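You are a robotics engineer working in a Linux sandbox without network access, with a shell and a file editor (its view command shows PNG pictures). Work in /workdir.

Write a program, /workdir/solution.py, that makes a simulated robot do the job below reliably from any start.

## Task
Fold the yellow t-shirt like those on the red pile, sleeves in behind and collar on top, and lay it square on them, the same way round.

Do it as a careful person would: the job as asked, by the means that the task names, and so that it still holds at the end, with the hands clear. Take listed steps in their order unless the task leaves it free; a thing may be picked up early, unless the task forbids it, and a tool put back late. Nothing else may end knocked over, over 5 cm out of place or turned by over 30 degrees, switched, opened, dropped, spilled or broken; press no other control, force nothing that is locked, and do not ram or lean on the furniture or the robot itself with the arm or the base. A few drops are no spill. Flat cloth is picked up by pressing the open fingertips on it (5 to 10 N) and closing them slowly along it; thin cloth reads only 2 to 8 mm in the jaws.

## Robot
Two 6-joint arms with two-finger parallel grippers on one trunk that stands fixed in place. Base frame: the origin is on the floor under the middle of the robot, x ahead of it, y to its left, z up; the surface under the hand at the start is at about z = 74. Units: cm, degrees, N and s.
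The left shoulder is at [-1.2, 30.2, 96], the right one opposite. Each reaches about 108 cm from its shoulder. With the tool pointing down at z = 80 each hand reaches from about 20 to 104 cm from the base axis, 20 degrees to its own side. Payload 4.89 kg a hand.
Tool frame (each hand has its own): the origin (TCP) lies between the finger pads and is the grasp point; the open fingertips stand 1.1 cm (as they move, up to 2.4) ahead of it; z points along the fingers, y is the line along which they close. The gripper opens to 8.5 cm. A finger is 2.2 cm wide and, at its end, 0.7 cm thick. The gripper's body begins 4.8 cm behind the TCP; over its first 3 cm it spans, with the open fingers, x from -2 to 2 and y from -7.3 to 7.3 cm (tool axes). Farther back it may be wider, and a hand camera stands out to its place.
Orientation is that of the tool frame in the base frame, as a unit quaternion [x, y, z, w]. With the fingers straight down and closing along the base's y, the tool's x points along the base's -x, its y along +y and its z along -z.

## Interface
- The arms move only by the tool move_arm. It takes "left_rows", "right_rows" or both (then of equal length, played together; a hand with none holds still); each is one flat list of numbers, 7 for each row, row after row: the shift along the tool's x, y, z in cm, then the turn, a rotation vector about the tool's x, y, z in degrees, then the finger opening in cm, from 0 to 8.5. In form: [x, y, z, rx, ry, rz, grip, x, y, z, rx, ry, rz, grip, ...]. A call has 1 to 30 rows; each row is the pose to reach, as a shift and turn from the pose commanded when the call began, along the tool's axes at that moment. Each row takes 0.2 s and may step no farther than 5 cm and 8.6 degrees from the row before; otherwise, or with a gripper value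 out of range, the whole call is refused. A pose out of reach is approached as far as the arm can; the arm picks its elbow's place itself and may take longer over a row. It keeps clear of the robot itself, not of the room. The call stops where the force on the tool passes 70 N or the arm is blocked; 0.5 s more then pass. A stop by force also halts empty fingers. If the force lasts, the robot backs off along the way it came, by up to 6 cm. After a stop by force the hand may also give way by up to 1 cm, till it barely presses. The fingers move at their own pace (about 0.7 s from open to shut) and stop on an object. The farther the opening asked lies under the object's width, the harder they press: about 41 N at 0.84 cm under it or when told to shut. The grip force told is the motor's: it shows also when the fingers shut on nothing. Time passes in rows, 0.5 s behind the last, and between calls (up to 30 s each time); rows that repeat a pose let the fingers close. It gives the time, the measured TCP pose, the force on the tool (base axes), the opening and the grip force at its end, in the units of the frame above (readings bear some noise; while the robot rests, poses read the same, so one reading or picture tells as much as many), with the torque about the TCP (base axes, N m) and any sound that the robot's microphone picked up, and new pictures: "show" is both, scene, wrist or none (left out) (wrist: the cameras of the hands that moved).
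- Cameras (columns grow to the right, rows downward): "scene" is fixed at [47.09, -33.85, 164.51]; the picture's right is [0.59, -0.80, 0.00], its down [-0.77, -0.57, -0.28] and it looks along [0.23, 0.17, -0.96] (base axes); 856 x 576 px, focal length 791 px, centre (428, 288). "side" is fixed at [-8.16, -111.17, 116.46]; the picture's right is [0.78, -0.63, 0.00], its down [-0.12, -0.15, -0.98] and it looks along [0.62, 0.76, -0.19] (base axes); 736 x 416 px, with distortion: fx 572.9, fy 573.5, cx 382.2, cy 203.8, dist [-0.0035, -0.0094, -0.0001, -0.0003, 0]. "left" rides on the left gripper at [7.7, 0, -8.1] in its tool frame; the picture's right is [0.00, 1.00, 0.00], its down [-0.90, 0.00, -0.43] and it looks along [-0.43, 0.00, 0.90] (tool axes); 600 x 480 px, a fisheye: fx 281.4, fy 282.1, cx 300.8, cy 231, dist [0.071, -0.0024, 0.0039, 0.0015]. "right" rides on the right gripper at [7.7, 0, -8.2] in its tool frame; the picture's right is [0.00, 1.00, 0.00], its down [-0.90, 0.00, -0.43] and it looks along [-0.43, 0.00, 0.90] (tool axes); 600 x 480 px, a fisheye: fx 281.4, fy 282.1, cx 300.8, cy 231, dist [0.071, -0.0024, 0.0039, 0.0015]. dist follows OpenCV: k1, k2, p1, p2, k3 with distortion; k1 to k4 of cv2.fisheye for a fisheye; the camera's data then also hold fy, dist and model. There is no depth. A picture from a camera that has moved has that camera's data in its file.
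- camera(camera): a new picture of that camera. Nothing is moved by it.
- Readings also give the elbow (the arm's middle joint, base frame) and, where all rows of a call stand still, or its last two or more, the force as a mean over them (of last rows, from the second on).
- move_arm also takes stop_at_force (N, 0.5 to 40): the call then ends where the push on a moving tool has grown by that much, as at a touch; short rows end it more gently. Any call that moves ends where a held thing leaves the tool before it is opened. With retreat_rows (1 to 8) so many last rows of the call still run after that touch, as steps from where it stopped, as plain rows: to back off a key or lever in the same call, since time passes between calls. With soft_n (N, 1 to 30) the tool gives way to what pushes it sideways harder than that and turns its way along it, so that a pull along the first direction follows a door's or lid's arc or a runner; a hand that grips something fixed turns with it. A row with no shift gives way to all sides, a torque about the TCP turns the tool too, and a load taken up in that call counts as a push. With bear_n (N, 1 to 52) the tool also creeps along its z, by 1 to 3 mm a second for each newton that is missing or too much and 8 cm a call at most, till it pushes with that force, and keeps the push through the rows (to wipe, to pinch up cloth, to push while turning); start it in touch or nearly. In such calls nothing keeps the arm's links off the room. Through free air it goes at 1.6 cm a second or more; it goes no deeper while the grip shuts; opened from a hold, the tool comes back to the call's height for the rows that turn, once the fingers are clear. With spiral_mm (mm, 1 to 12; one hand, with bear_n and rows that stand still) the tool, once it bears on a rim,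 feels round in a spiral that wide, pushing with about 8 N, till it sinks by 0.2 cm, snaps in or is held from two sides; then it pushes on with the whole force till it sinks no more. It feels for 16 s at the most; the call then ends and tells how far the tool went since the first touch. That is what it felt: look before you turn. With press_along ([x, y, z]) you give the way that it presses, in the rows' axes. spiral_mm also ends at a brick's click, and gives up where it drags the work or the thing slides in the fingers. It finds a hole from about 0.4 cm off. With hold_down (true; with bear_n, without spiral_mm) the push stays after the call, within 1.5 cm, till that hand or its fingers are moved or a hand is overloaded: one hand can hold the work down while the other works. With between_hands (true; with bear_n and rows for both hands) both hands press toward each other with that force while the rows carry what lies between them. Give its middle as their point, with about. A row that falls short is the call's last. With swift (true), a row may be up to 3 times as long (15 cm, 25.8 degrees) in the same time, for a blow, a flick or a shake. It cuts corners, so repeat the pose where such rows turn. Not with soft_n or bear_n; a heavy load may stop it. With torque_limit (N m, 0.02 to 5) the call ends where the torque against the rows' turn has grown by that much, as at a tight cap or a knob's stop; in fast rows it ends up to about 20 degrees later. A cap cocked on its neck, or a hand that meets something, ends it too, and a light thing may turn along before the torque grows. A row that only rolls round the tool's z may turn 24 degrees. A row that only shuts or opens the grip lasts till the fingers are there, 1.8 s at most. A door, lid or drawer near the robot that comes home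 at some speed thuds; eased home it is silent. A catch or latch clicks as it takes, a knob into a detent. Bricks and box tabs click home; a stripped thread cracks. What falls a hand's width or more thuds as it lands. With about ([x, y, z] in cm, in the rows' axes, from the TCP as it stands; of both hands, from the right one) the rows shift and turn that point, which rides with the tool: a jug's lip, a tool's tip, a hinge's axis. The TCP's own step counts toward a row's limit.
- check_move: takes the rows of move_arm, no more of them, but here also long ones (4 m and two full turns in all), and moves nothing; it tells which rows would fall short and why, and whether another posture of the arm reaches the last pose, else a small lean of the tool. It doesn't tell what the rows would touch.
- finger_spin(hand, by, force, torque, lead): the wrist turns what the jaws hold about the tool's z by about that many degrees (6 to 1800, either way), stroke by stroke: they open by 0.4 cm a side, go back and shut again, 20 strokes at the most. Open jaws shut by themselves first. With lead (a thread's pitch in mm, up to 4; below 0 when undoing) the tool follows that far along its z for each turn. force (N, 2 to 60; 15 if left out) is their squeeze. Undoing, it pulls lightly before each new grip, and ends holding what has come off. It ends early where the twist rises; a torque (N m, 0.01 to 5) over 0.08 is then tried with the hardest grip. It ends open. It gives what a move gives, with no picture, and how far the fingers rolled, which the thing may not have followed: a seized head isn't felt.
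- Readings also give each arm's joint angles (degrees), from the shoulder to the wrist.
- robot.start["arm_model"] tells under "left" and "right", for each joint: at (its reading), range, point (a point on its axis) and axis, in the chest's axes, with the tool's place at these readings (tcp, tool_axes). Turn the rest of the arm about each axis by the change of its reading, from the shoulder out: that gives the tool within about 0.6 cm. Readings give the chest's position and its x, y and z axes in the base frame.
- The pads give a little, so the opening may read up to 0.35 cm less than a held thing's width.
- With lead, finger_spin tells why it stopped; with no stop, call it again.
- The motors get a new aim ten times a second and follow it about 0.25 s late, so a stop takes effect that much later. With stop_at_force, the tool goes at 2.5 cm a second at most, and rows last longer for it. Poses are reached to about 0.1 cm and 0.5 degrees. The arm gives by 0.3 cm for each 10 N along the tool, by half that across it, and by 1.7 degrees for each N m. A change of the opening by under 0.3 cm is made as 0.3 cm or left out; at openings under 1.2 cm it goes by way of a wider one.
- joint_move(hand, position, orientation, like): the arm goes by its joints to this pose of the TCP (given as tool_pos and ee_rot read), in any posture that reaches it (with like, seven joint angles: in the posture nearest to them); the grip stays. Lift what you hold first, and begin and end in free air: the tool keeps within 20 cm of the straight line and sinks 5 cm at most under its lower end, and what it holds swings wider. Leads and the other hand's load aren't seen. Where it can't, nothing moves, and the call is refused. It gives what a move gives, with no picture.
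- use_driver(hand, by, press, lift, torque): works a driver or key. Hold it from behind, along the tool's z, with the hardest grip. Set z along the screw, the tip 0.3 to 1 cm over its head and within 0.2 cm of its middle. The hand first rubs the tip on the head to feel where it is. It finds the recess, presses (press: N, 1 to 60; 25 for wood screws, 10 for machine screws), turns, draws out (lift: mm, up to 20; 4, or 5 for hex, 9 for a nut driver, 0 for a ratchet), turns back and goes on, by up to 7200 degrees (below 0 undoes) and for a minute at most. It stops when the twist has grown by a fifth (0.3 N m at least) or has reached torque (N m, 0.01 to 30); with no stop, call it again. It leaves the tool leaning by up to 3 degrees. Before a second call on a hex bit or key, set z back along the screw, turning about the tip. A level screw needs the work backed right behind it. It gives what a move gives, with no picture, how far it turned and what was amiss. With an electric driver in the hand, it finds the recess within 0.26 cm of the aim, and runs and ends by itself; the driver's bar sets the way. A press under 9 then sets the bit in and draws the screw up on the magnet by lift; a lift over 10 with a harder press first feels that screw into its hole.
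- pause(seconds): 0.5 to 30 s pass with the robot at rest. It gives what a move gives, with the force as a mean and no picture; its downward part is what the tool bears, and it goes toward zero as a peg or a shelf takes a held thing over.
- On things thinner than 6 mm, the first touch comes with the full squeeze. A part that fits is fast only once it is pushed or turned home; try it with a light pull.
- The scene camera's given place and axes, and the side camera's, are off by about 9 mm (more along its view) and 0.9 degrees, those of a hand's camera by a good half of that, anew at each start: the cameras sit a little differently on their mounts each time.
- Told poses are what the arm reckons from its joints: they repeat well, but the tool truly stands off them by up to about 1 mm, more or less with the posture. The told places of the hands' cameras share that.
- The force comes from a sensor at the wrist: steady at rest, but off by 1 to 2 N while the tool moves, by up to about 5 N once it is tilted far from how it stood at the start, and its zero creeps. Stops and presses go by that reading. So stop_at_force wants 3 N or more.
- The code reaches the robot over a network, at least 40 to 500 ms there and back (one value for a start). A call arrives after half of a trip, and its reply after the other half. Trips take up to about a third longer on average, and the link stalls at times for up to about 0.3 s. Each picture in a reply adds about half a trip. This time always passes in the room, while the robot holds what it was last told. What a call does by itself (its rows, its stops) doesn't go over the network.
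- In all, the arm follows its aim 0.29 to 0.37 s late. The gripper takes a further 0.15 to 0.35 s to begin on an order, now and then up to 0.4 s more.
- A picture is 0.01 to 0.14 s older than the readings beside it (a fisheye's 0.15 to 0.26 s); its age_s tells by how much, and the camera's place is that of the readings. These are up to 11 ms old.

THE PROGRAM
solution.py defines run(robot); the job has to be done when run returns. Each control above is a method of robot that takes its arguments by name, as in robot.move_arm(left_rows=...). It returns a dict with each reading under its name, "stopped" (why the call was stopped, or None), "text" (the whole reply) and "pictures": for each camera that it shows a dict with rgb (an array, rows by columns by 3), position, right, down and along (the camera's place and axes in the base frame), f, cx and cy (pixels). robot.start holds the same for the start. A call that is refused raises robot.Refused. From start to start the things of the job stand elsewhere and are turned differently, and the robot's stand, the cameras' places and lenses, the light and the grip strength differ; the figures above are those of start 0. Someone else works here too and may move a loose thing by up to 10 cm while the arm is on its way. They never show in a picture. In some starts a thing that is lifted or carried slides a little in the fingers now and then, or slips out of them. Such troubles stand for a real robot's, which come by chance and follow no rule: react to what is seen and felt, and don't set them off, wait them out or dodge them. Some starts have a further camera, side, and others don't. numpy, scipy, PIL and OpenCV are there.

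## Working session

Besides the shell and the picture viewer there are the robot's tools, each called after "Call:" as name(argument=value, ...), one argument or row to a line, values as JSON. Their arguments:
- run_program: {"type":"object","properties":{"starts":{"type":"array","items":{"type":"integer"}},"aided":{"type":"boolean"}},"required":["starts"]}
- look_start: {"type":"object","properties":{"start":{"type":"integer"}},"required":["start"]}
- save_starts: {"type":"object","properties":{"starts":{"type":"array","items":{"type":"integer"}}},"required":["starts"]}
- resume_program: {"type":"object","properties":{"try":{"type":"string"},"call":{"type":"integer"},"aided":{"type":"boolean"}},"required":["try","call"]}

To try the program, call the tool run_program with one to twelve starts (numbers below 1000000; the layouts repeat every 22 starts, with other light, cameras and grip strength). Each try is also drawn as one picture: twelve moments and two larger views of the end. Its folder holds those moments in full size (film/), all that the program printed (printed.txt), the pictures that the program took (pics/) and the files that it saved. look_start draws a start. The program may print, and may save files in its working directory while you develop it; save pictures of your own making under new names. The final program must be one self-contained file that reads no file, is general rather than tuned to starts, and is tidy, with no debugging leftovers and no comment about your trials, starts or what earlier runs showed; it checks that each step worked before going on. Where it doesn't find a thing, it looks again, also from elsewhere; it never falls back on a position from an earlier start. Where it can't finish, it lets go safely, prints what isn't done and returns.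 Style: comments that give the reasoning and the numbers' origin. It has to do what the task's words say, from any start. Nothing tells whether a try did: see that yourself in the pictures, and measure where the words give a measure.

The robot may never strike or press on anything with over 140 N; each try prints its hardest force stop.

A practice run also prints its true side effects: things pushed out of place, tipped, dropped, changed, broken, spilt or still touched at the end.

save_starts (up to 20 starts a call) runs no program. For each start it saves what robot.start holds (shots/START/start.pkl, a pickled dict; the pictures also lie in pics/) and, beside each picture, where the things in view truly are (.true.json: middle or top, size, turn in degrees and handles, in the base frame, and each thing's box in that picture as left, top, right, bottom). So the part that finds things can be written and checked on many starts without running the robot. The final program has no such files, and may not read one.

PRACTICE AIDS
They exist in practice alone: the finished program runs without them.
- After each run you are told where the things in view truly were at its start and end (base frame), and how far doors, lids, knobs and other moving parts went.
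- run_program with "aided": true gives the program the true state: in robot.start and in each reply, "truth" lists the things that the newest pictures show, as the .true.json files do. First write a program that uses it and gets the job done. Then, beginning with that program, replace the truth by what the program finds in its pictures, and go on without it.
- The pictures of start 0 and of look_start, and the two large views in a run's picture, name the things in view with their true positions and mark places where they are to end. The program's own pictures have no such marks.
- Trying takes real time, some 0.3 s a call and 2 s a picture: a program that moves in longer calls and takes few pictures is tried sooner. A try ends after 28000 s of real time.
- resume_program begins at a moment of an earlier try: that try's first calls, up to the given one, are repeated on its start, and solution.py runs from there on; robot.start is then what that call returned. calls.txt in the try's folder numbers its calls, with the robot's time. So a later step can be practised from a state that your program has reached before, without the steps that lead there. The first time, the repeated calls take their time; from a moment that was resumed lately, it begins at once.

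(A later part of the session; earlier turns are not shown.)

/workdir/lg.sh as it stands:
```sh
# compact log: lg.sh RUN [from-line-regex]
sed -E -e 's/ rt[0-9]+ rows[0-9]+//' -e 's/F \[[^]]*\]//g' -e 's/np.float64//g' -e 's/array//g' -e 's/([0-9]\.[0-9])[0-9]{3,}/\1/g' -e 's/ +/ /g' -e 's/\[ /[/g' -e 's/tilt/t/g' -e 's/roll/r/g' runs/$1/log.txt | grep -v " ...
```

```bash
cd /workdir; sh lg.sh 068_start217 230 | tail -60; python3 t34.py 2>&1 | tail -50
```

```text
TROUBLE an arm fell short of its aim 
t426.5 l [22.9 4.7 8.7] t8 r-11 w2.48 r [12.3 36.1 8.9] t38 r-41 w3.00 
 SHORT left [22.9 4.3 19.7] [22.9 4.4 11.1] left hand out of reach, approached as far as the arm can: row 2 (row 2: the arm would meet the other arm; short by 1.4 cm and 0.0 degrees) | left joints allow a turn about the tool's z o
TROUBLE an arm fell short of its aim 
t427.9 l [22.9 4.7 8.7] t8 r-11 w2.48 r [12.3 36.1 8.9] t38 r-41 w3.00 
 SHORT left [22.9 4.3 19.9] [22.9 4.4 11.1] left hand out of reach, approached as far as the arm can: row 2 (row 2: the arm would meet the other arm; short by 1.6 cm and 1.0 degrees) | left joints allow a turn about the tool's z o
TROUBLE an arm fell short of its aim 
t429.4 l [22.9 4.7 8.7] t8 r-11 w2.48 r [12.3 36.1 8.9] t38 r-41 w3.00 
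 SHORT left [22.9 4.3 19.9] [22.9 4.4 11.1] left hand out of reach, approached as far as the arm can: row 2 (row 2: the arm would meet the other arm; short by 1.6 cm and 1.0 degrees) | left joints allow a turn about the tool's z o
TROUBLE an arm fell short of its aim 
t430.8 l [22.9 4.7 8.7] t8 r-11 w2.48 r [12.3 36.1 8.9] t38 r-41 w3.00 
 SHORT left [22.9 4.3 19.9] [22.9 4.4 11.1] left hand out of reach, approached as far as the arm can: row 2 (row 2: the arm would meet the other arm; short by 1.6 cm and 1.0 degrees) | left joints allow a turn about the tool's z o
TROUBLE an arm fell short of its aim 
t432.3 l [22.9 4.7 8.7] t8 r-11 w2.48 r [12.3 36.1 8.9] t38 r-41 w3.00 
 SHORT left [22.9 4.3 19.9] [22.9 4.4 11.1] left hand out of reach, approached as far as the arm can: row 2 (row 2: the arm would meet the other arm; short by 1.6 cm and 1.0 degrees) | left joints allow a turn about the tool's z o
TROUBLE an arm fell short of its aim 
t433.7 l [22.9 4.7 8.7] t8 r-11 w2.48 r [12.3 36.1 8.9] t38 r-41 w3.00 
 SHORT left [22.9 4.3 19.9] [22.9 4.4 11.1] left hand out of reach, approached as far as the arm can: row 2 (row 2: the arm would meet the other arm; short by 1.6 cm and 1.0 degrees) | left joints allow a turn about the tool's z o
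TROUBLE an arm fell short of its aim 
t435.1 l [22.9 4.7 8.7] t8 r-11 w2.48 r [12.3 36.1 8.9] t38 r-41 w3.00 
 SHORT left [22.9 4.3 19.9] [22.9 4.4 11.1] left hand out of reach, approached as far as the arm can: row 2 (row 2: the arm would meet the other arm; short by 1.6 cm and 1.0 degrees) | left joints allow a turn about the tool's z o
TROUBLE an arm fell short of its aim 
t436.6 l [22.9 4.7 8.7] t8 r-11 w2.48 r [12.3 36.1 8.9] t38 r-41 w3.00 
 SHORT left [22.9 4.3 19.9] [22.9 4.4 11.1] left hand out of reach, approached as far as the arm can: row 2 (row 2: the arm would meet the other arm; short by 1.6 cm and 1.0 degrees) | left joints allow a turn about the tool's z o
TROUBLE an arm fell short of its aim 
t438.0 l [22.9 4.7 8.7] t8 r-11 w2.48 r [12.3 36.1 8.9] t38 r-41 w3.00 
 SHORT left [22.9 4.3 19.9] [22.9 4.4 11.1] left hand out of reach, approached as far as the arm can: row 2 (row 2: the arm would meet the other arm; short by 1.6 cm and 1.0 degrees) | left joints allow a turn about the tool's z o
TROUBLE an arm fell short of its aim 
t439.4 l [22.9 4.7 8.7] t8 r-11 w2.48 r [12.3 36.1 8.9] t38 r-41 w3.00 
 SHORT left [22.9 4.3 19.9] [22.9 4.4 11.1] left hand out of reach, approached as far as the arm can: row 2 (row 2: the arm would meet the other arm; short by 1.6 cm and 1.0 degrees) | left joints allow a turn about the tool's z o
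TROUBLE an arm fell short of its aim 
t440.9 l [22.9 4.7 8.7] t8 r-11 w2.48 r [12.3 36.1 8.9] t38 r-41 w3.00 
 SHORT left [22.9 4.3 19.9] [22.9 4.4 11.1] left hand out of reach, approached as far as the arm can: row 2 (row 2: the arm would meet the other arm; short by 1.6 cm and 1.0 degrees) | left joints allow a turn about the tool's z o
TROUBLE an arm fell short of its aim 
t442.3 l [22.9 4.7 8.7] t8 r-11 w2.48 r [12.3 36.1 8.9] t38 r-41 w3.00 
 SHORT left [22.9 4.3 19.9] [22.9 4.4 11.1] left hand out of reach, approached as far as the arm can: row 2 (row 2: the arm would meet the other arm; short by 1.6 cm and 1.0 degrees) | left joints allow a turn about the tool's z o
TROUBLE an arm fell short of its aim 
t443.8 l [22.9 4.7 8.7] t8 r-11 w2.48 r [12.3 36.1 8.9] t38 r-41 w3.00 
 SHORT left [22.9 4.3 19.9] [22.9 4.4 11.1] left hand out of reach, approached as far as the arm can: row 2 (row 2: the arm would meet the other arm; short by 1.6 cm and 1.0 degrees) | left joints allow a turn about the tool's z o
TROUBLE an arm fell short of its aim 
t445.2 l [22.9 4.7 8.7] t8 r-11 w2.48 r [12.3 36.1 8.9] t38 r-41 w3.00 
 SHORT left [22.9 4.3 19.9] [22.9 4.4 11.1] left hand out of reach, approached as far as the arm can: row 2 (row 2: the arm would meet the other arm; short by 1.6 cm and 1.0 degrees) | left joints allow a turn about the tool's z o
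TROUBLE an arm fell short of its aim 
t446.6 l [22.9 4.7 8.7] t8 r-11 w2.48 r [12.3 36.1 8.9] t38 r-41 w3.00 
 SHORT left [22.9 4.3 19.9] [22.9 4.4 11.1] left hand out of reach, approached as far as the arm can: row 2 (row 2: the arm would meet the other arm; short by 1.6 cm and 1.0 degrees) | left joints allow a turn about the tool's z o
TROUBLE an arm fell short of its aim 
t448.1 l [22.9 4.7 8.7] t8 r-11 w2.48 r [12.3 36.1 8.9] t38 r-41 w3.00 
 SHORT left [22.9 4.3 19.9] [22.9 4.4 11.1] left hand out of reach, approached as far as the arm can: row 2 (row 2: the arm would meet the other arm; short by 1.6 cm and 1.0 degrees) | left joints allow a turn about the tool's z o
TROUBLE an arm fell short of its aim 
t449.5 l [22.9 4.7 8.7] t8 r-11 w2.48 r [12.3 36.1 8.9] t38 r-41 w3.00 
 SHORT left [22.9 4.3 19.9] [22.9 4.4 11.1] left hand out of reach, approached as far as the arm can: row 2 (row 2: the arm would meet the other arm; short by 1.6 cm and 1.0 degrees) | left joints allow a turn about the tool's z o
TROUBLE an arm fell short of its aim 
t450.9 l [22.9 4.7 8.7] t8 r-11 w2.48 r [12.3 36.1 8.9] t38 r-41 w3.00 
 SHORT left [22.9 4.3 19.9] [22.9 4.4 11.1] left hand out of reach, approached as far as the arm can: row 2 (row 2: the arm would meet the other arm; short by 1.6 cm and 1.0 degrees) | left joints allow a turn about the tool's z o
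TROUBLE an arm fell short of its aim 
t452.4 l [22.9 4.7 8.7] t8 r-11 w2.48 r [12.3 36.1 8.9] t38 r-41 w3.00 
 SHORT left [22.9 4.3 19.9] [22.9 4.4 11.1] left hand out of reach, approached as far as the arm can: row 2 (row 2: the arm would meet the other arm; short by 1.6 cm and 1.0 degrees) | left joints allow a turn about the tool's z o
TROUBLE an arm fell short of its aim 
t453.8 l [22.9 4.7 8.7] t8 r-11 w2.48 r [12.3 36.1 8.9] t38 r-41 w3.00 
 SHORT left [22.9 4.3 19.9] [22.9 4.4 11.1] left hand out of reach, approached as far as the arm can: row 2 (row 2: the arm would meet the other arm; short by 1.6 cm and 1.0 degrees) | left joints allow a turn about the tool's z o
[ 80.27 -36.64  62.48] [ 79.53 -36.79  62.47] [ 16.74 -70.52  62.63] [ 17.38 -70.39  62.66]
blocked 068_start210 (np.float64(15.3), (np.int64(0), np.int64(4)), (np.int64(5), np.int64(1)))
blocked 068_start213 (np.float64(14.3), (np.int64(0), np.int64(4)), (np.int64(5), np.int64(1)))
blocked 068_start217 (np.float64(11.8), (np.int64(0), np.int64(4)), (np.int64(2), np.int64(0)))
051_start119 hi 18.3 lo 21.5 fold 25.4 27.1 27.9 fold 16.5 15.6 15.6 ((np.int64(0), np.int64(4)), (np.int64(2), np.int64(0)))
051_start124 hi 18.6 lo 20.9 fold 26.2 27.7 28.4 fold 19.0 19.0 19.0 ((np.int64(0), np.int64(3)), (np.int64(2), np.int64(0)))
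051_start129 hi 18.4 lo 20.9 fold 24.1 25.7 26.5 fold 13.2 13.4 13.4 ((np.int64(0), np.int64(4)), (np.int64(2), np.int64(0)))
051_start130 hi 18.7 lo 21.1 fold 26.7 26.7 26.7 fold 12.1 12.1 12.1 ((np.int64(0), np.int64(5)), (np.int64(2), np.int64(0)))
052_start116 hi 17.0 lo 22.3 fold 25.7 27.1 27.7 fold 16.6 17.8 17.8 ((np.int64(0), np.int64(7)), (np.int64(2), np.int64(0)))
052_start124 hi 18.4 lo 20.9 fold 25.0 26.5 27.3 fold 13.5 13.5 12.7 ((np.int64(0), np.int64(4)), (np.int64(2), np.int64(0)))
052_start129 hi 18.4 lo 20.9 fold 28.0 26.9 26.9 fold 13.4 14.5 13.5 ((np.int64(0), np.int64(5)), (np.int64(2), np.int64(0)))
052_start130 hi 18.7 lo 21.1 fold 27.3 27.3 27.3 fold 16.8 17.8 17.8 ((np.int64(0), np.int64(5)), (np.int64(2), np.int64(0)))
053_start138 hi 16.7 lo 22.3 fold 28.5 28.5 28.5 fold 20.4 21.6 21.6 ((np.int64(0), np.int64(6)), (np.int64(2), np.int64(0)))
053_start143 hi 15.7 lo 22.9 fold 27.5 27.5 27.5 fold 21.2 22.5 22.5 ((np.int64(0), np.int64(6)), (np.int64(2), np.int64(0)))
053_start146 hi 18.3 lo 21.2 fold 25.4 27.1 27.8 fold 20.0 20.0 20.0 ((np.int64(0), np.int64(4)), (np.int64(2), np.int64(0)))
053_start151 hi 18.2 lo 21.9 fold 29.2 29.2 28.0 fold 16.8 16.8 16.8 ((np.int64(0), np.int64(5)), (np.int64(2), np.int64(0)))
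061_start160 hi 16.7 lo 22.5 fold 27.8 28.1 28.1 fold 17.1 18.2 18.2 ((np.int64(0), np.int64(6)), (np.int64(2), np.int64(0)))
061_start165 hi 16.9 lo 22.4 fold 26.6 27.4 27.4 fold 17.6 18.7 18.7 ((np.int64(0), np.int64(7)), (np.int64(2), np.int64(0)))
061_start168 hi 18.3 lo 21.9 fold 20.9 22.9 23.8 fold 15.3 14.6 14.6 ((np.int64(0), np.int64(4)), (np.int64(2), np.int64(0)))
061_start174 hi 18.8 lo 21.0 fold 28.4 28.4 28.4 fold 13.0 13.0 13.0 ((np.int64(0), np.int64(5)), (np.int64(2), np.int64(0)))
066_start176 hi 16.5 lo 22.3 fold 26.5 27.6 28.1 fold 18.8 20.0 20.0 ((np.int64(0), np.int64(7)), (np.int64(2), np.int64(0))) fold 28.2 28.2 28.2 fold 27.9 27.9 27.9 fold 27.6 27.6 27.6 fold 17.7 18.7 18.7 ((np.int64(0), np.int64(7)), (np.int64(2), np.int64(0)))
066_start177 hi 17.0 lo 21.7 fold 29.1 29.1 29.1 fold 15.6 16.8 16.8 ((np.int64(0), np.int64(6)), (np.int64(2), np.int64(0)))
066_start181 hi 16.7 lo 22.3 fold 27.5 28.0 28.0 fold 17.5 18.6 18.6 ((np.int64(0), np.int64(7)), (np.int64(2), np.int64(0))) fold 27.0 27.4 27.4 fold 15.3 16.4 16.4 ((np.int64(0), np.int64(6)), (np.int64(2), np.int64(0)))
066_start183 hi 16.8 lo 21.7 fold 27.1 27.1 25.9 fold 14.3 14.3 14.3 ((np.int64(0), np.int64(5)), (np.int64(2), np.int64(0)))
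066_start184 hi 16.8 lo 22.3 fold 26.6 26.6 26.6 fold 16.4 17.5 17.5 ((np.int64(0), np.int64(6)), (np.int64(2), np.int64(0))) fold 27.2 27.2 27.2 fold 15.3 16.5 16.5 ((np.int64(0), np.int64(6)), (np.int64(2), np.int64(0)))
066_start186 hi 16.9 lo 21.8 fold 27.2 27.4 27.4 fold 19.9 19.9 19.9 ((np.int64(0), np.int64(4)), (np.int64(2), np.int64(0)))
066_start189 hi 16.7 lo 22.3 fold 26.9 28.1 28.5 fold 18.8 20.0 20.0 ((np.int64(0), np.int64(7)), (np.int64(2), np.int64(0)))
066_start197 hi 16.1 lo 23.1 fold 27.3 27.3 27.3 fold 22.6 22.6 23.9 ((np.int64(0), np.int64(4)), (np.int64(2), np.int64(0))) fold 26.7 27.4 27.4 fold 17.5 18.6 18.6 ((np.int64(0), np.int64(6)), (np.int64(2), np.int64(0)))
067_start198 hi 16.5 lo 22.3 fold 25.6 27.0 27.5 fold 17.2 18.3 18.3 ((np.int64(0), np.int64(7)), (np.int64(2), np.int64(0)))
067_start200 hi 18.7 lo 21.2 fold 27.5 27.5 27.5 fold 10.9 11.8 10.9 ((np.int64(0), np.int64(5)), (np.int64(2), np.int64(0))) fold 27.5 27.5 27.5 fold 14.1 15.1 15.1 ((np.int64(0), np.int64(5)), (np.int64(2), np.int64(0)))
067_start203 hi 16.2 lo 22.8 fold 26.3 27.6 27.6 fold 18.8 20.0 20.0 ((np.int64(0), np.int64(7)), (np.int64(2), np.int64(0)))
067_start206 hi 16.9 lo 22.3 fold 26.4 27.6 26.8 fold 16.0 17.1 17.1 ((np.int64(0), np.int64(6)), (np.int64(2), np.int64(0)))
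067_start209 hi 16.7 lo 22.2 fold 28.0 28.6 28.6 fold 17.8 19.1 19.1 ((np.int64(0), np.int64(7)), (np.int64(2), np.int64(0)))
067_start211 hi 17.0 lo 21.7 fold 27.8 28.5 28.5 fold 18.9 18.9 20.1 ((np.int64(0), np.int64(7)), (np.int64(2), np.int64(0)))
067_start212 hi 18.9 lo 21.5
067_start219 hi 16.4 lo 22.2 fold 27.7 27.7 27.7 fold 18.5 19.8 19.8 ((np.int64(0), np.int64(4)), (np.int64(2), np.int64(0)))
068_start207 hi 18.2 lo 21.1 fold 24.8 26.4 27.2 fold 15.3 15.3 15.3 ((np.int64(0), np.int64(5)), (np.int64(2), np.int64(0)))
068_start210 hi 13.6 lo 23.3
068_start213 hi 13.5 lo 23.3
068_start217 hi 18.4 lo 21.2 fold 25.8 27.3 27.9
068_start218 hi 18.7 lo 21.2 fold 28.5 28.5 28.5 fold 11.6 12.4 11.6 ((np.int64(0), np.int64(5)), (np.int64(2), np.int64(0)))
068_start225 hi 17.6 lo 21.9 fold 26.5 26.5 26.5 fold 15.2 15.2 15.2 ((np.int64(0), np.int64(6)), (np.int64(2), np.int64(0)))
068_start234 hi 19.0 lo 21.7 fold 23.6 25.4 26.3 fold 14.8 13.9 13.9 ((np.int64(0), np.int64(4)), (np.int64(2), np.int64(0)))
068_start256 hi 18.8 lo 21.5
```

```bash
cd /workdir; cat fake.py; cat dev.py; grep -n "LAYING = " -A3 old/src_066/e_spread.py old/src_067/e_spread.py; grep -h "SHORT" runs/068_start21[037]/log.txt | cut -c1-420 | head -12
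```

```text
"""kinematic dry run: replays rows, no pictures"""
from dev import *
class Fake:
    Refused=RuntimeError
    def __init__(s,i=0):
        s.start=shot(i); s.now={k:v for k,v in s.start.items()}; s.t=0; s.rig=None
    def move_arm(s,**a):
        now=dict(s.now); n=0
        for h in('left','right'):
            if h+'_rows' in a:
                rows=np.array(a[h+'_rows']).reshape(-1,7); n=len(rows); assert n<=30
                p=np.array(now[h+'_tool_pos']); R=Rotation.from_quat(now[h+'_ee_rot'])
                P=p+R.apply(rows[:,:3]); Q=R*Rotation.from_rotvec(rows[:,3:6],degrees=True)
                if s.rig:
                    rg=s.rig; sp=min(rg.arms[h].spare((x-rg.origin)@rg.frame,q.as_matrix()[:,2]@rg.frame) for x,q in zip(P,Q))
                    if sp<0.5: print('   !! reach',h,round(sp,1))
                now[h+'_tool_pos']=list(P[-1]); now[h+'_ee_rot']=list(Q[-1].as_quat()); now[h+'_grip_width']=max(rows[-1,6],0.3)
        s.t+=n*0.2+0.7; now['time_s']=s.t; now['stopped']=None; s.now=now; return now
import glob,os,json,pickle,numpy as np,cv2
def source(): return ''.join(open(f).read() for f in sorted(glob.glob('/workdir/src/*.py')))
exec(compile(source(),'main','exec'),globals())
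def shot(i): return pickle.load(open(f'/workdir/shots/{i}/start.pkl','rb'))
def loadcam(png):
    c=json.load(open(png[:-4]+'.json')); c['rgb']=cv2.imread(png)[...,::-1].copy(); return c
def save(f,rgb): cv2.imwrite(f,np.ascontiguousarray(rgb[...,::-1]))
from mont import mont
def things(i):
    ts={}
    for f in glob.glob(f'/workdir/shots/{i%22}/pics/*.true.json'):
        t=json.load(open(f)); t=t if isinstance(t,list) else t['things']
        for x in t:
            if x['name'] not in ts or x['centre'][2]>ts[x['name']]['centre'][2]: ts[x['name']]=x
    return ts
np.set_printoptions(precision=2,suppress=True,linewidth=200)
def runview(run,pic,low=(-4,-8),high=(100,62),z=0.3,scale=10):
    fr=np.load(f'/workdir/runs/{run}/frame.npz')
    if pic is None: f=sorted(glob.glob(f'/workdir/runs/{run}/pics/*_right.png'))[-1]
    else: f=f'/workdir/runs/{run}/pics/{pic}.png'
    return TopView(Picture(loadcam(f),fr['o'],fr['f']),low,high,z,scale)
def draw(v,marks=(),lines=(),g=5):
    im=v.rgb.copy()
    for x in range(-10,110,g):
        for y in range(-10,70,g): cv2.circle(im,tuple(v.cells((x,y)).astype(int)),2 if x%10==0 and y%10==0 else 1,(255,255,255),-1)
    for m in marks: cv2.circle(im,tuple(v.cells(m).astype(int)),3,(255,0,255),1)
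    for l in lines: cv2.polylines(im,[v.cells(l).astype(np.int32)],True,(0,0,255),1,cv2.LINE_AA)
    im=np.ascontiguousarray(im[::-1,:,::-1])
    for x in range(0,110,10):
        cv2.putText(im,str(x),(int(v.cells((x,0))[0])-6,im.shape[0]-3),0,0.35,(255,255,0),1)
        cv2.putText(im,str(x),(2,im.shape[0]-int(v.cells((0,x))[1])+3),0,0.35,(255,255,0),1)
    return im
log=print
def checked(*a): pass
def show(*a,**k): pass
def note(rig,s,p): print('  ',round(rig.now['time_s'],1),*[np.r_[rig.tcp(h)+TIP*rig.axes(h)[:,2],rig.axes(h)[:,2],rig.pose(h)[6]] for h in rig.arms])
old/src_066/e_spread.py:19:    LAYING = np.array([((46, 12, 47), (53, 45.5, 57)), ((59, 12, 42), (70, 44, 54)), ((53, 12.5, 32), (56, 46.5, 42)),
old/src_066/e_spread.py-20-                       ((39, 10.5, 20), (39, 45.3, 27)), ((26, 8, 9), (22, 43, 12)), ((18.5, 7, 4), (12, 42, 5)),
old/src_066/e_spread.py-21-                       ((14, 6.3, 2.5), (5.2, 41, 2.5))])
old/src_066/e_spread.py-22-
--
old/src_067/e_spread.py:19:    LAYING = np.array([((46, 12, 47), (53, 45.5, 57)), ((59, 12, 42), (70, 44, 54)), ((53, 12.5, 32), (56, 46.5, 42)),
old/src_067/e_spread.py-20-                       ((39, 10.5, 20), (39, 45.3, 27)), ((26, 8, 9), (22, 43, 12)), ((18.5, 7, 4), (12, 42, 5)),
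old/src_067/e_spread.py-21-                       ((14, 6.3, 2.5), (5.2, 41, 2.5))])
old/src_067/e_spread.py-22-
   SHORT right [44.6 41.6 -0.6] [44.6 41.7  2.4] right joints allow a turn about the tool's z of: [150.0, -190.0] | stopped in row 10 (right hand): the force on the tool changed by as much as was asked; the commanded pose now lies on the row's line, as far along as the tool got
   SHORT right [74.4 34.6  3.4] [74.4 34.6  6.4] right joints allow a turn about the tool's z of: [180.0, -160.0] | stopped in row 10 (right hand): the force on the tool changed by as much as was asked; the commanded pose now lies on the row's line, as far along as the tool got
   SHORT right [70.  43.8 56.5] [65.6 44.4 56.6] left hand out of reach, approached as far as the arm can: row 23 (row 23: the arm would meet the other arm; short by 1.4 cm and 1.0 degrees) | right hand out of reach, approached as far as the arm can: row 23 (row 23: the arm would meet the other arm; short by 1.8 cm and 1.0 degrees) | left joints allow a turn about the tool's z of: [10.0, -10.0] | right joints allow a
   SHORT left [58.2 10.2 44.3] [55.  10.6 45.5] left hand out of reach, approached as far as the arm can: row 23 (row 23: the arm would meet the other arm; short by 1.4 cm and 1.0 degrees) | right hand out of reach, approached as far as the arm can: row 23 (row 23: the arm would meet the other arm; short by 1.8 cm and 1.0 degrees) | left joints allow a turn about the tool's z of: [10.0, -10.0] | right joints allow a 
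   SHORT left [54.9 10.3 54.6] [55.  10.6 45.7] left hand out of reach, approached as far as the arm can: row 2 (row 2: the arm would meet the other arm; short by 0.8 cm and 6.0 degrees) | left joints allow a turn about the tool's z of: [10.0, -10.0]
   SHORT left [54.9 10.3 54.8] [55.  10.6 45.7] left hand out of reach, approached as far as the arm can: row 2 (row 2: the arm would meet the other arm; short by 0.9 cm and 7.0 degrees) | left joints allow a turn about the tool's z of: [10.0, -10.0]
   SHORT left [54.9 10.3 54.8] [55.  10.6 45.7] left hand out of reach, approached as far as the arm can: row 2 (row 2: the arm would meet the other arm; short by 0.9 cm and 7.0 degrees) | left joints allow a turn about the tool's z of: [10.0, -10.0]
   SHORT left [54.9 10.3 54.8] [55.  10.6 45.7] left hand out of reach, approached as far as the arm can: row 2 (row 2: the arm would meet the other arm; short by 0.9 cm and 7.0 degrees) | left joints allow a turn about the tool's z of: [10.0, -10.0]
   SHORT left [54.9 10.3 54.8] [55.  10.6 45.7] left hand out of reach, approached as far as the arm can: row 2 (row 2: the arm would meet the other arm; short by 0.9 cm and 7.0 degrees) | left joints allow a turn about the tool's z of: [10.0, -10.0]
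   SHORT left [54.9 10.3 54.8] [55.  10.6 45.7] left hand out of reach, approached as far as the arm can: row 2 (row 2: the arm would meet the other arm; short by 0.9 cm and 7.0 degrees) | left joints allow a turn about the tool's z of: [10.0, -10.0]
   SHORT left [54.9 10.3 54.8] [55.  10.6 45.7] left hand out of reach, approached as far as the arm can: row 2 (row 2: the arm would meet the other arm; short by 0.9 cm and 7.0 degrees) | left joints allow a turn about the tool's z of: [10.0, -10.0]
   SHORT left [54.9 10.3 54.8] [55.  10.6 45.7] left hand out of reach, approached as far as the arm can: row 2 (row 2: the arm would meet the other arm; short by 0.9 cm and 7.0 degrees) | left joints allow a turn about the tool's z of: [10.0, -10.0]
```

```bash
cd /workdir; grep -n "TROUBLE" runs/068_start217/log.txt | head -3; n=$(grep -n "TROUBLE" runs/068_start217/log.txt | head -1 | cut -d: -f1); sed -n "$((n-8)),$((n+8))p" runs/068_start217/log.txt | cut -c1-520; grep -n "move_arm" runs/068_start217/calls.txt | tail -22 | head -5 | cut -c1-400; grep -n "TROUBLE" runs/068_start210/log.txt | head -1;  n=$(grep -n "TROUBLE" runs/068_start210/log.txt | head -1 | cut -d: -f1); sed -n "$((n-4)),$((n+8))p" runs/068_start210/log.txt | cut -c1-320
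```

```text
133:TROUBLE an arm fell short of its aim 
136:TROUBLE an arm fell short of its aim 
139:TROUBLE an arm fell short of its aim 
t414.2 rt2218 rows20 l [40.1  3.9  0.9] tilt2 roll2 w0.24 F [-0.5 -0.1  1.9] r [31.9 38.2  0.6] tilt0 roll-27 w0.28 F [ 0.6 -0.8  3.5] 
t416.8 rt2234 rows5 l [35.9  3.7  9.5] tilt5 roll0 w2.52 F [ 0.2 -0.5  0.5] r [31.9 38.3  9.1] tilt0 roll-27 w2.48 F [-0.2 -0.1  0.2] 
t420.4 rt2241 rows13 l [ 36.1 -34.1  25.9] tilt0 roll-6 w8.48 F [ 0.2 -0.1  0.6] r [38.7 22.3 49.8] tilt6 roll-33 w8.48 F [-0.4 -0.6  0.3] 
follow [470.  442.5] [0. 0.]
layout [37.7  2.5] 90.61570696392519 {-1: np.float64(0.8536310855135298)} {-1: np.float64(26.43889137976857)} {'left': np.float64(9.252794296807041), 'right': np.float64(8.517458431447075)} {'left': np.float64(9.103196394517013), 'right': np.float64(9.653196394517014)}
t424.9 rt2246 rows20 l [22.8  4.7  8.6] tilt8 roll-12 w3.00 F [-0.1 -0.8  0.9] r [12.3 36.1  8.9] tilt38 roll-41 w3.00 F [-0.1  0.6  1.4] 
   SHORT left [22.6  4.7  2.1] [22.8  4.4 10.9] left hand out of reach, approached as far as the arm can: row 13 (row 13: the arm would meet the other arm; short by 0.4 cm and 0.0 degrees) | left joints allow a turn about the tool's z of: [130.0, -150.0] | right joints allow a turn about the tool's z of: [130.0, -210.0]
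   SHORT right [12.3 34.8  2.2] [12.3 34.6 10.8] left hand out of reach, approached as far as the arm can: row 13 (row 13: the arm would meet the other arm; short by 0.4 cm and 0.0 degrees) | left joints allow a turn about the tool's z of: [130.0, -150.0] | right joints allow a turn about the tool's z of: [130.0, -210.0]
TROUBLE an arm fell short of its aim 
t426.5 rt2247 rows5 l [22.9  4.7  8.7] tilt8 roll-11 w2.48 F [ 0.1 -0.8  1. ] r [12.3 36.1  8.9] tilt38 roll-41 w3.00 F [-0.1  0.7  1.3] 
   SHORT left [22.9  4.3 19.7] [22.9  4.4 11.1] left hand out of reach, approached as far as the arm can: row 2 (row 2: the arm would meet the other arm; short by 1.4 cm and 0.0 degrees) | left joints allow a turn about the tool's z of: [130.0, -150.0]
TROUBLE an arm fell short of its aim 
t427.9 rt2249 rows5 l [22.9  4.7  8.7] tilt8 roll-11 w2.48 F [ 0.  -0.7  0.9] r [12.3 36.1  8.9] tilt38 roll-41 w3.00 F [0.1 0.8 1.3] 
   SHORT left [22.9  4.3 19.9] [22.9  4.4 11.1] left hand out of reach, approached as far as the arm can: row 2 (row 2: the arm would meet the other arm; short by 1.6 cm and 1.0 degrees) | left joints allow a turn about the tool's z of: [130.0, -150.0]
TROUBLE an arm fell short of its aim 
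t429.4 rt2251 rows5 l [22.9  4.7  8.7] tilt8 roll-11 w2.48 F [ 0.1 -0.8  1. ] r [12.3 36.1  8.9] tilt38 roll-41 w3.00 F [0.3 0.8 1.5] 
   SHORT left [22.9  4.3 19.9] [22.9  4.4 11.1] left hand out of reach, approached as far as the arm can: row 2 (row 2: the arm would meet the other arm; short by 1.6 cm and 1.0 degrees) | left joints allow a turn about the tool's z of: [130.0, -150.0]
88:88 420.4 s move_arm
89:89 424.9 s move_arm
90:90 426.5 s move_arm
91:91 427.9 s move_arm
92:92 429.4 s move_arm
42:TROUBLE an arm fell short of its aim 
shift [ 0. -0.  0.] 11.937310805756994 11.64016344780175
t111.3 rt433 rows27 l [55.7 12.3 44.1] tilt52 roll27 w0.36 F [-0.8  1.8  2.4] r [65.5 44.7 54.2] tilt8 roll5 w0.29 F [-0.4  0.3 -0.3] 
   SHORT right [70.  43.8 56.5] [65.6 44.4 56.6] left hand out of reach, approached as far as the arm can: row 23 (row 23: the arm would meet the other arm; short by 1.4 cm and 1.0 degrees) | right hand out of reach, approached as far as the arm can: row 23 (row 23: the arm would meet the other arm; short by 1.8 cm and
   SHORT left [58.2 10.2 44.3] [55.  10.6 45.5] left hand out of reach, approached as far as the arm can: row 23 (row 23: the arm would meet the other arm; short by 1.4 cm and 1.0 degrees) | right hand out of reach, approached as far as the arm can: row 23 (row 23: the arm would meet the other arm; short by 1.8 cm and 
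TROUBLE an arm fell short of its aim 
t113.1 rt447 rows7 l [55.7 12.3 44.2] tilt52 roll28 w2.56 F [-0.7  1.4  3.6] r [65.5 44.7 54.2] tilt8 roll5 w0.29 F [-0.1  0.  -0.5] 
   SHORT left [54.9 10.3 54.6] [55.  10.6 45.7] left hand out of reach, approached as far as the arm can: row 2 (row 2: the arm would meet the other arm; short by 0.8 cm and 6.0 degrees) | left joints allow a turn about the tool's z of: [10.0, -10.0]
TROUBLE an arm fell short of its aim 
t114.5 rt456 rows7 l [55.7 12.3 44.2] tilt52 roll28 w2.56 F [-0.7  1.3  3.8] r [65.5 44.7 54.2] tilt8 roll5 w0.29 F [-0.1 -0.1 -0.5] 
   SHORT left [54.9 10.3 54.8] [55.  10.6 45.7] left hand out of reach, approached as far as the arm can: row 2 (row 2: the arm would meet the other arm; short by 0.9 cm and 7.0 degrees) | left joints allow a turn about the tool's z of: [10.0, -10.0]
TROUBLE an arm fell short of its aim 
t116.0 rt463 rows7 l [55.7 12.3 44.2] tilt52 roll28 w2.56 F [-0.9  1.4  3.6] r [65.5 44.7 54.2] tilt8 roll5 w0.29 F [-0.2 -0.1 -0.6] 
   SHORT left [54.9 10.3 54.8] [55.  10.6 45.7] left hand out of reach, approached as far as the arm can: row 2 (row 2: the arm would meet the other arm; short by 0.9 cm and 7.0 degrees) | left joints allow a turn about the tool's z of: [10.0, -10.0]
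```

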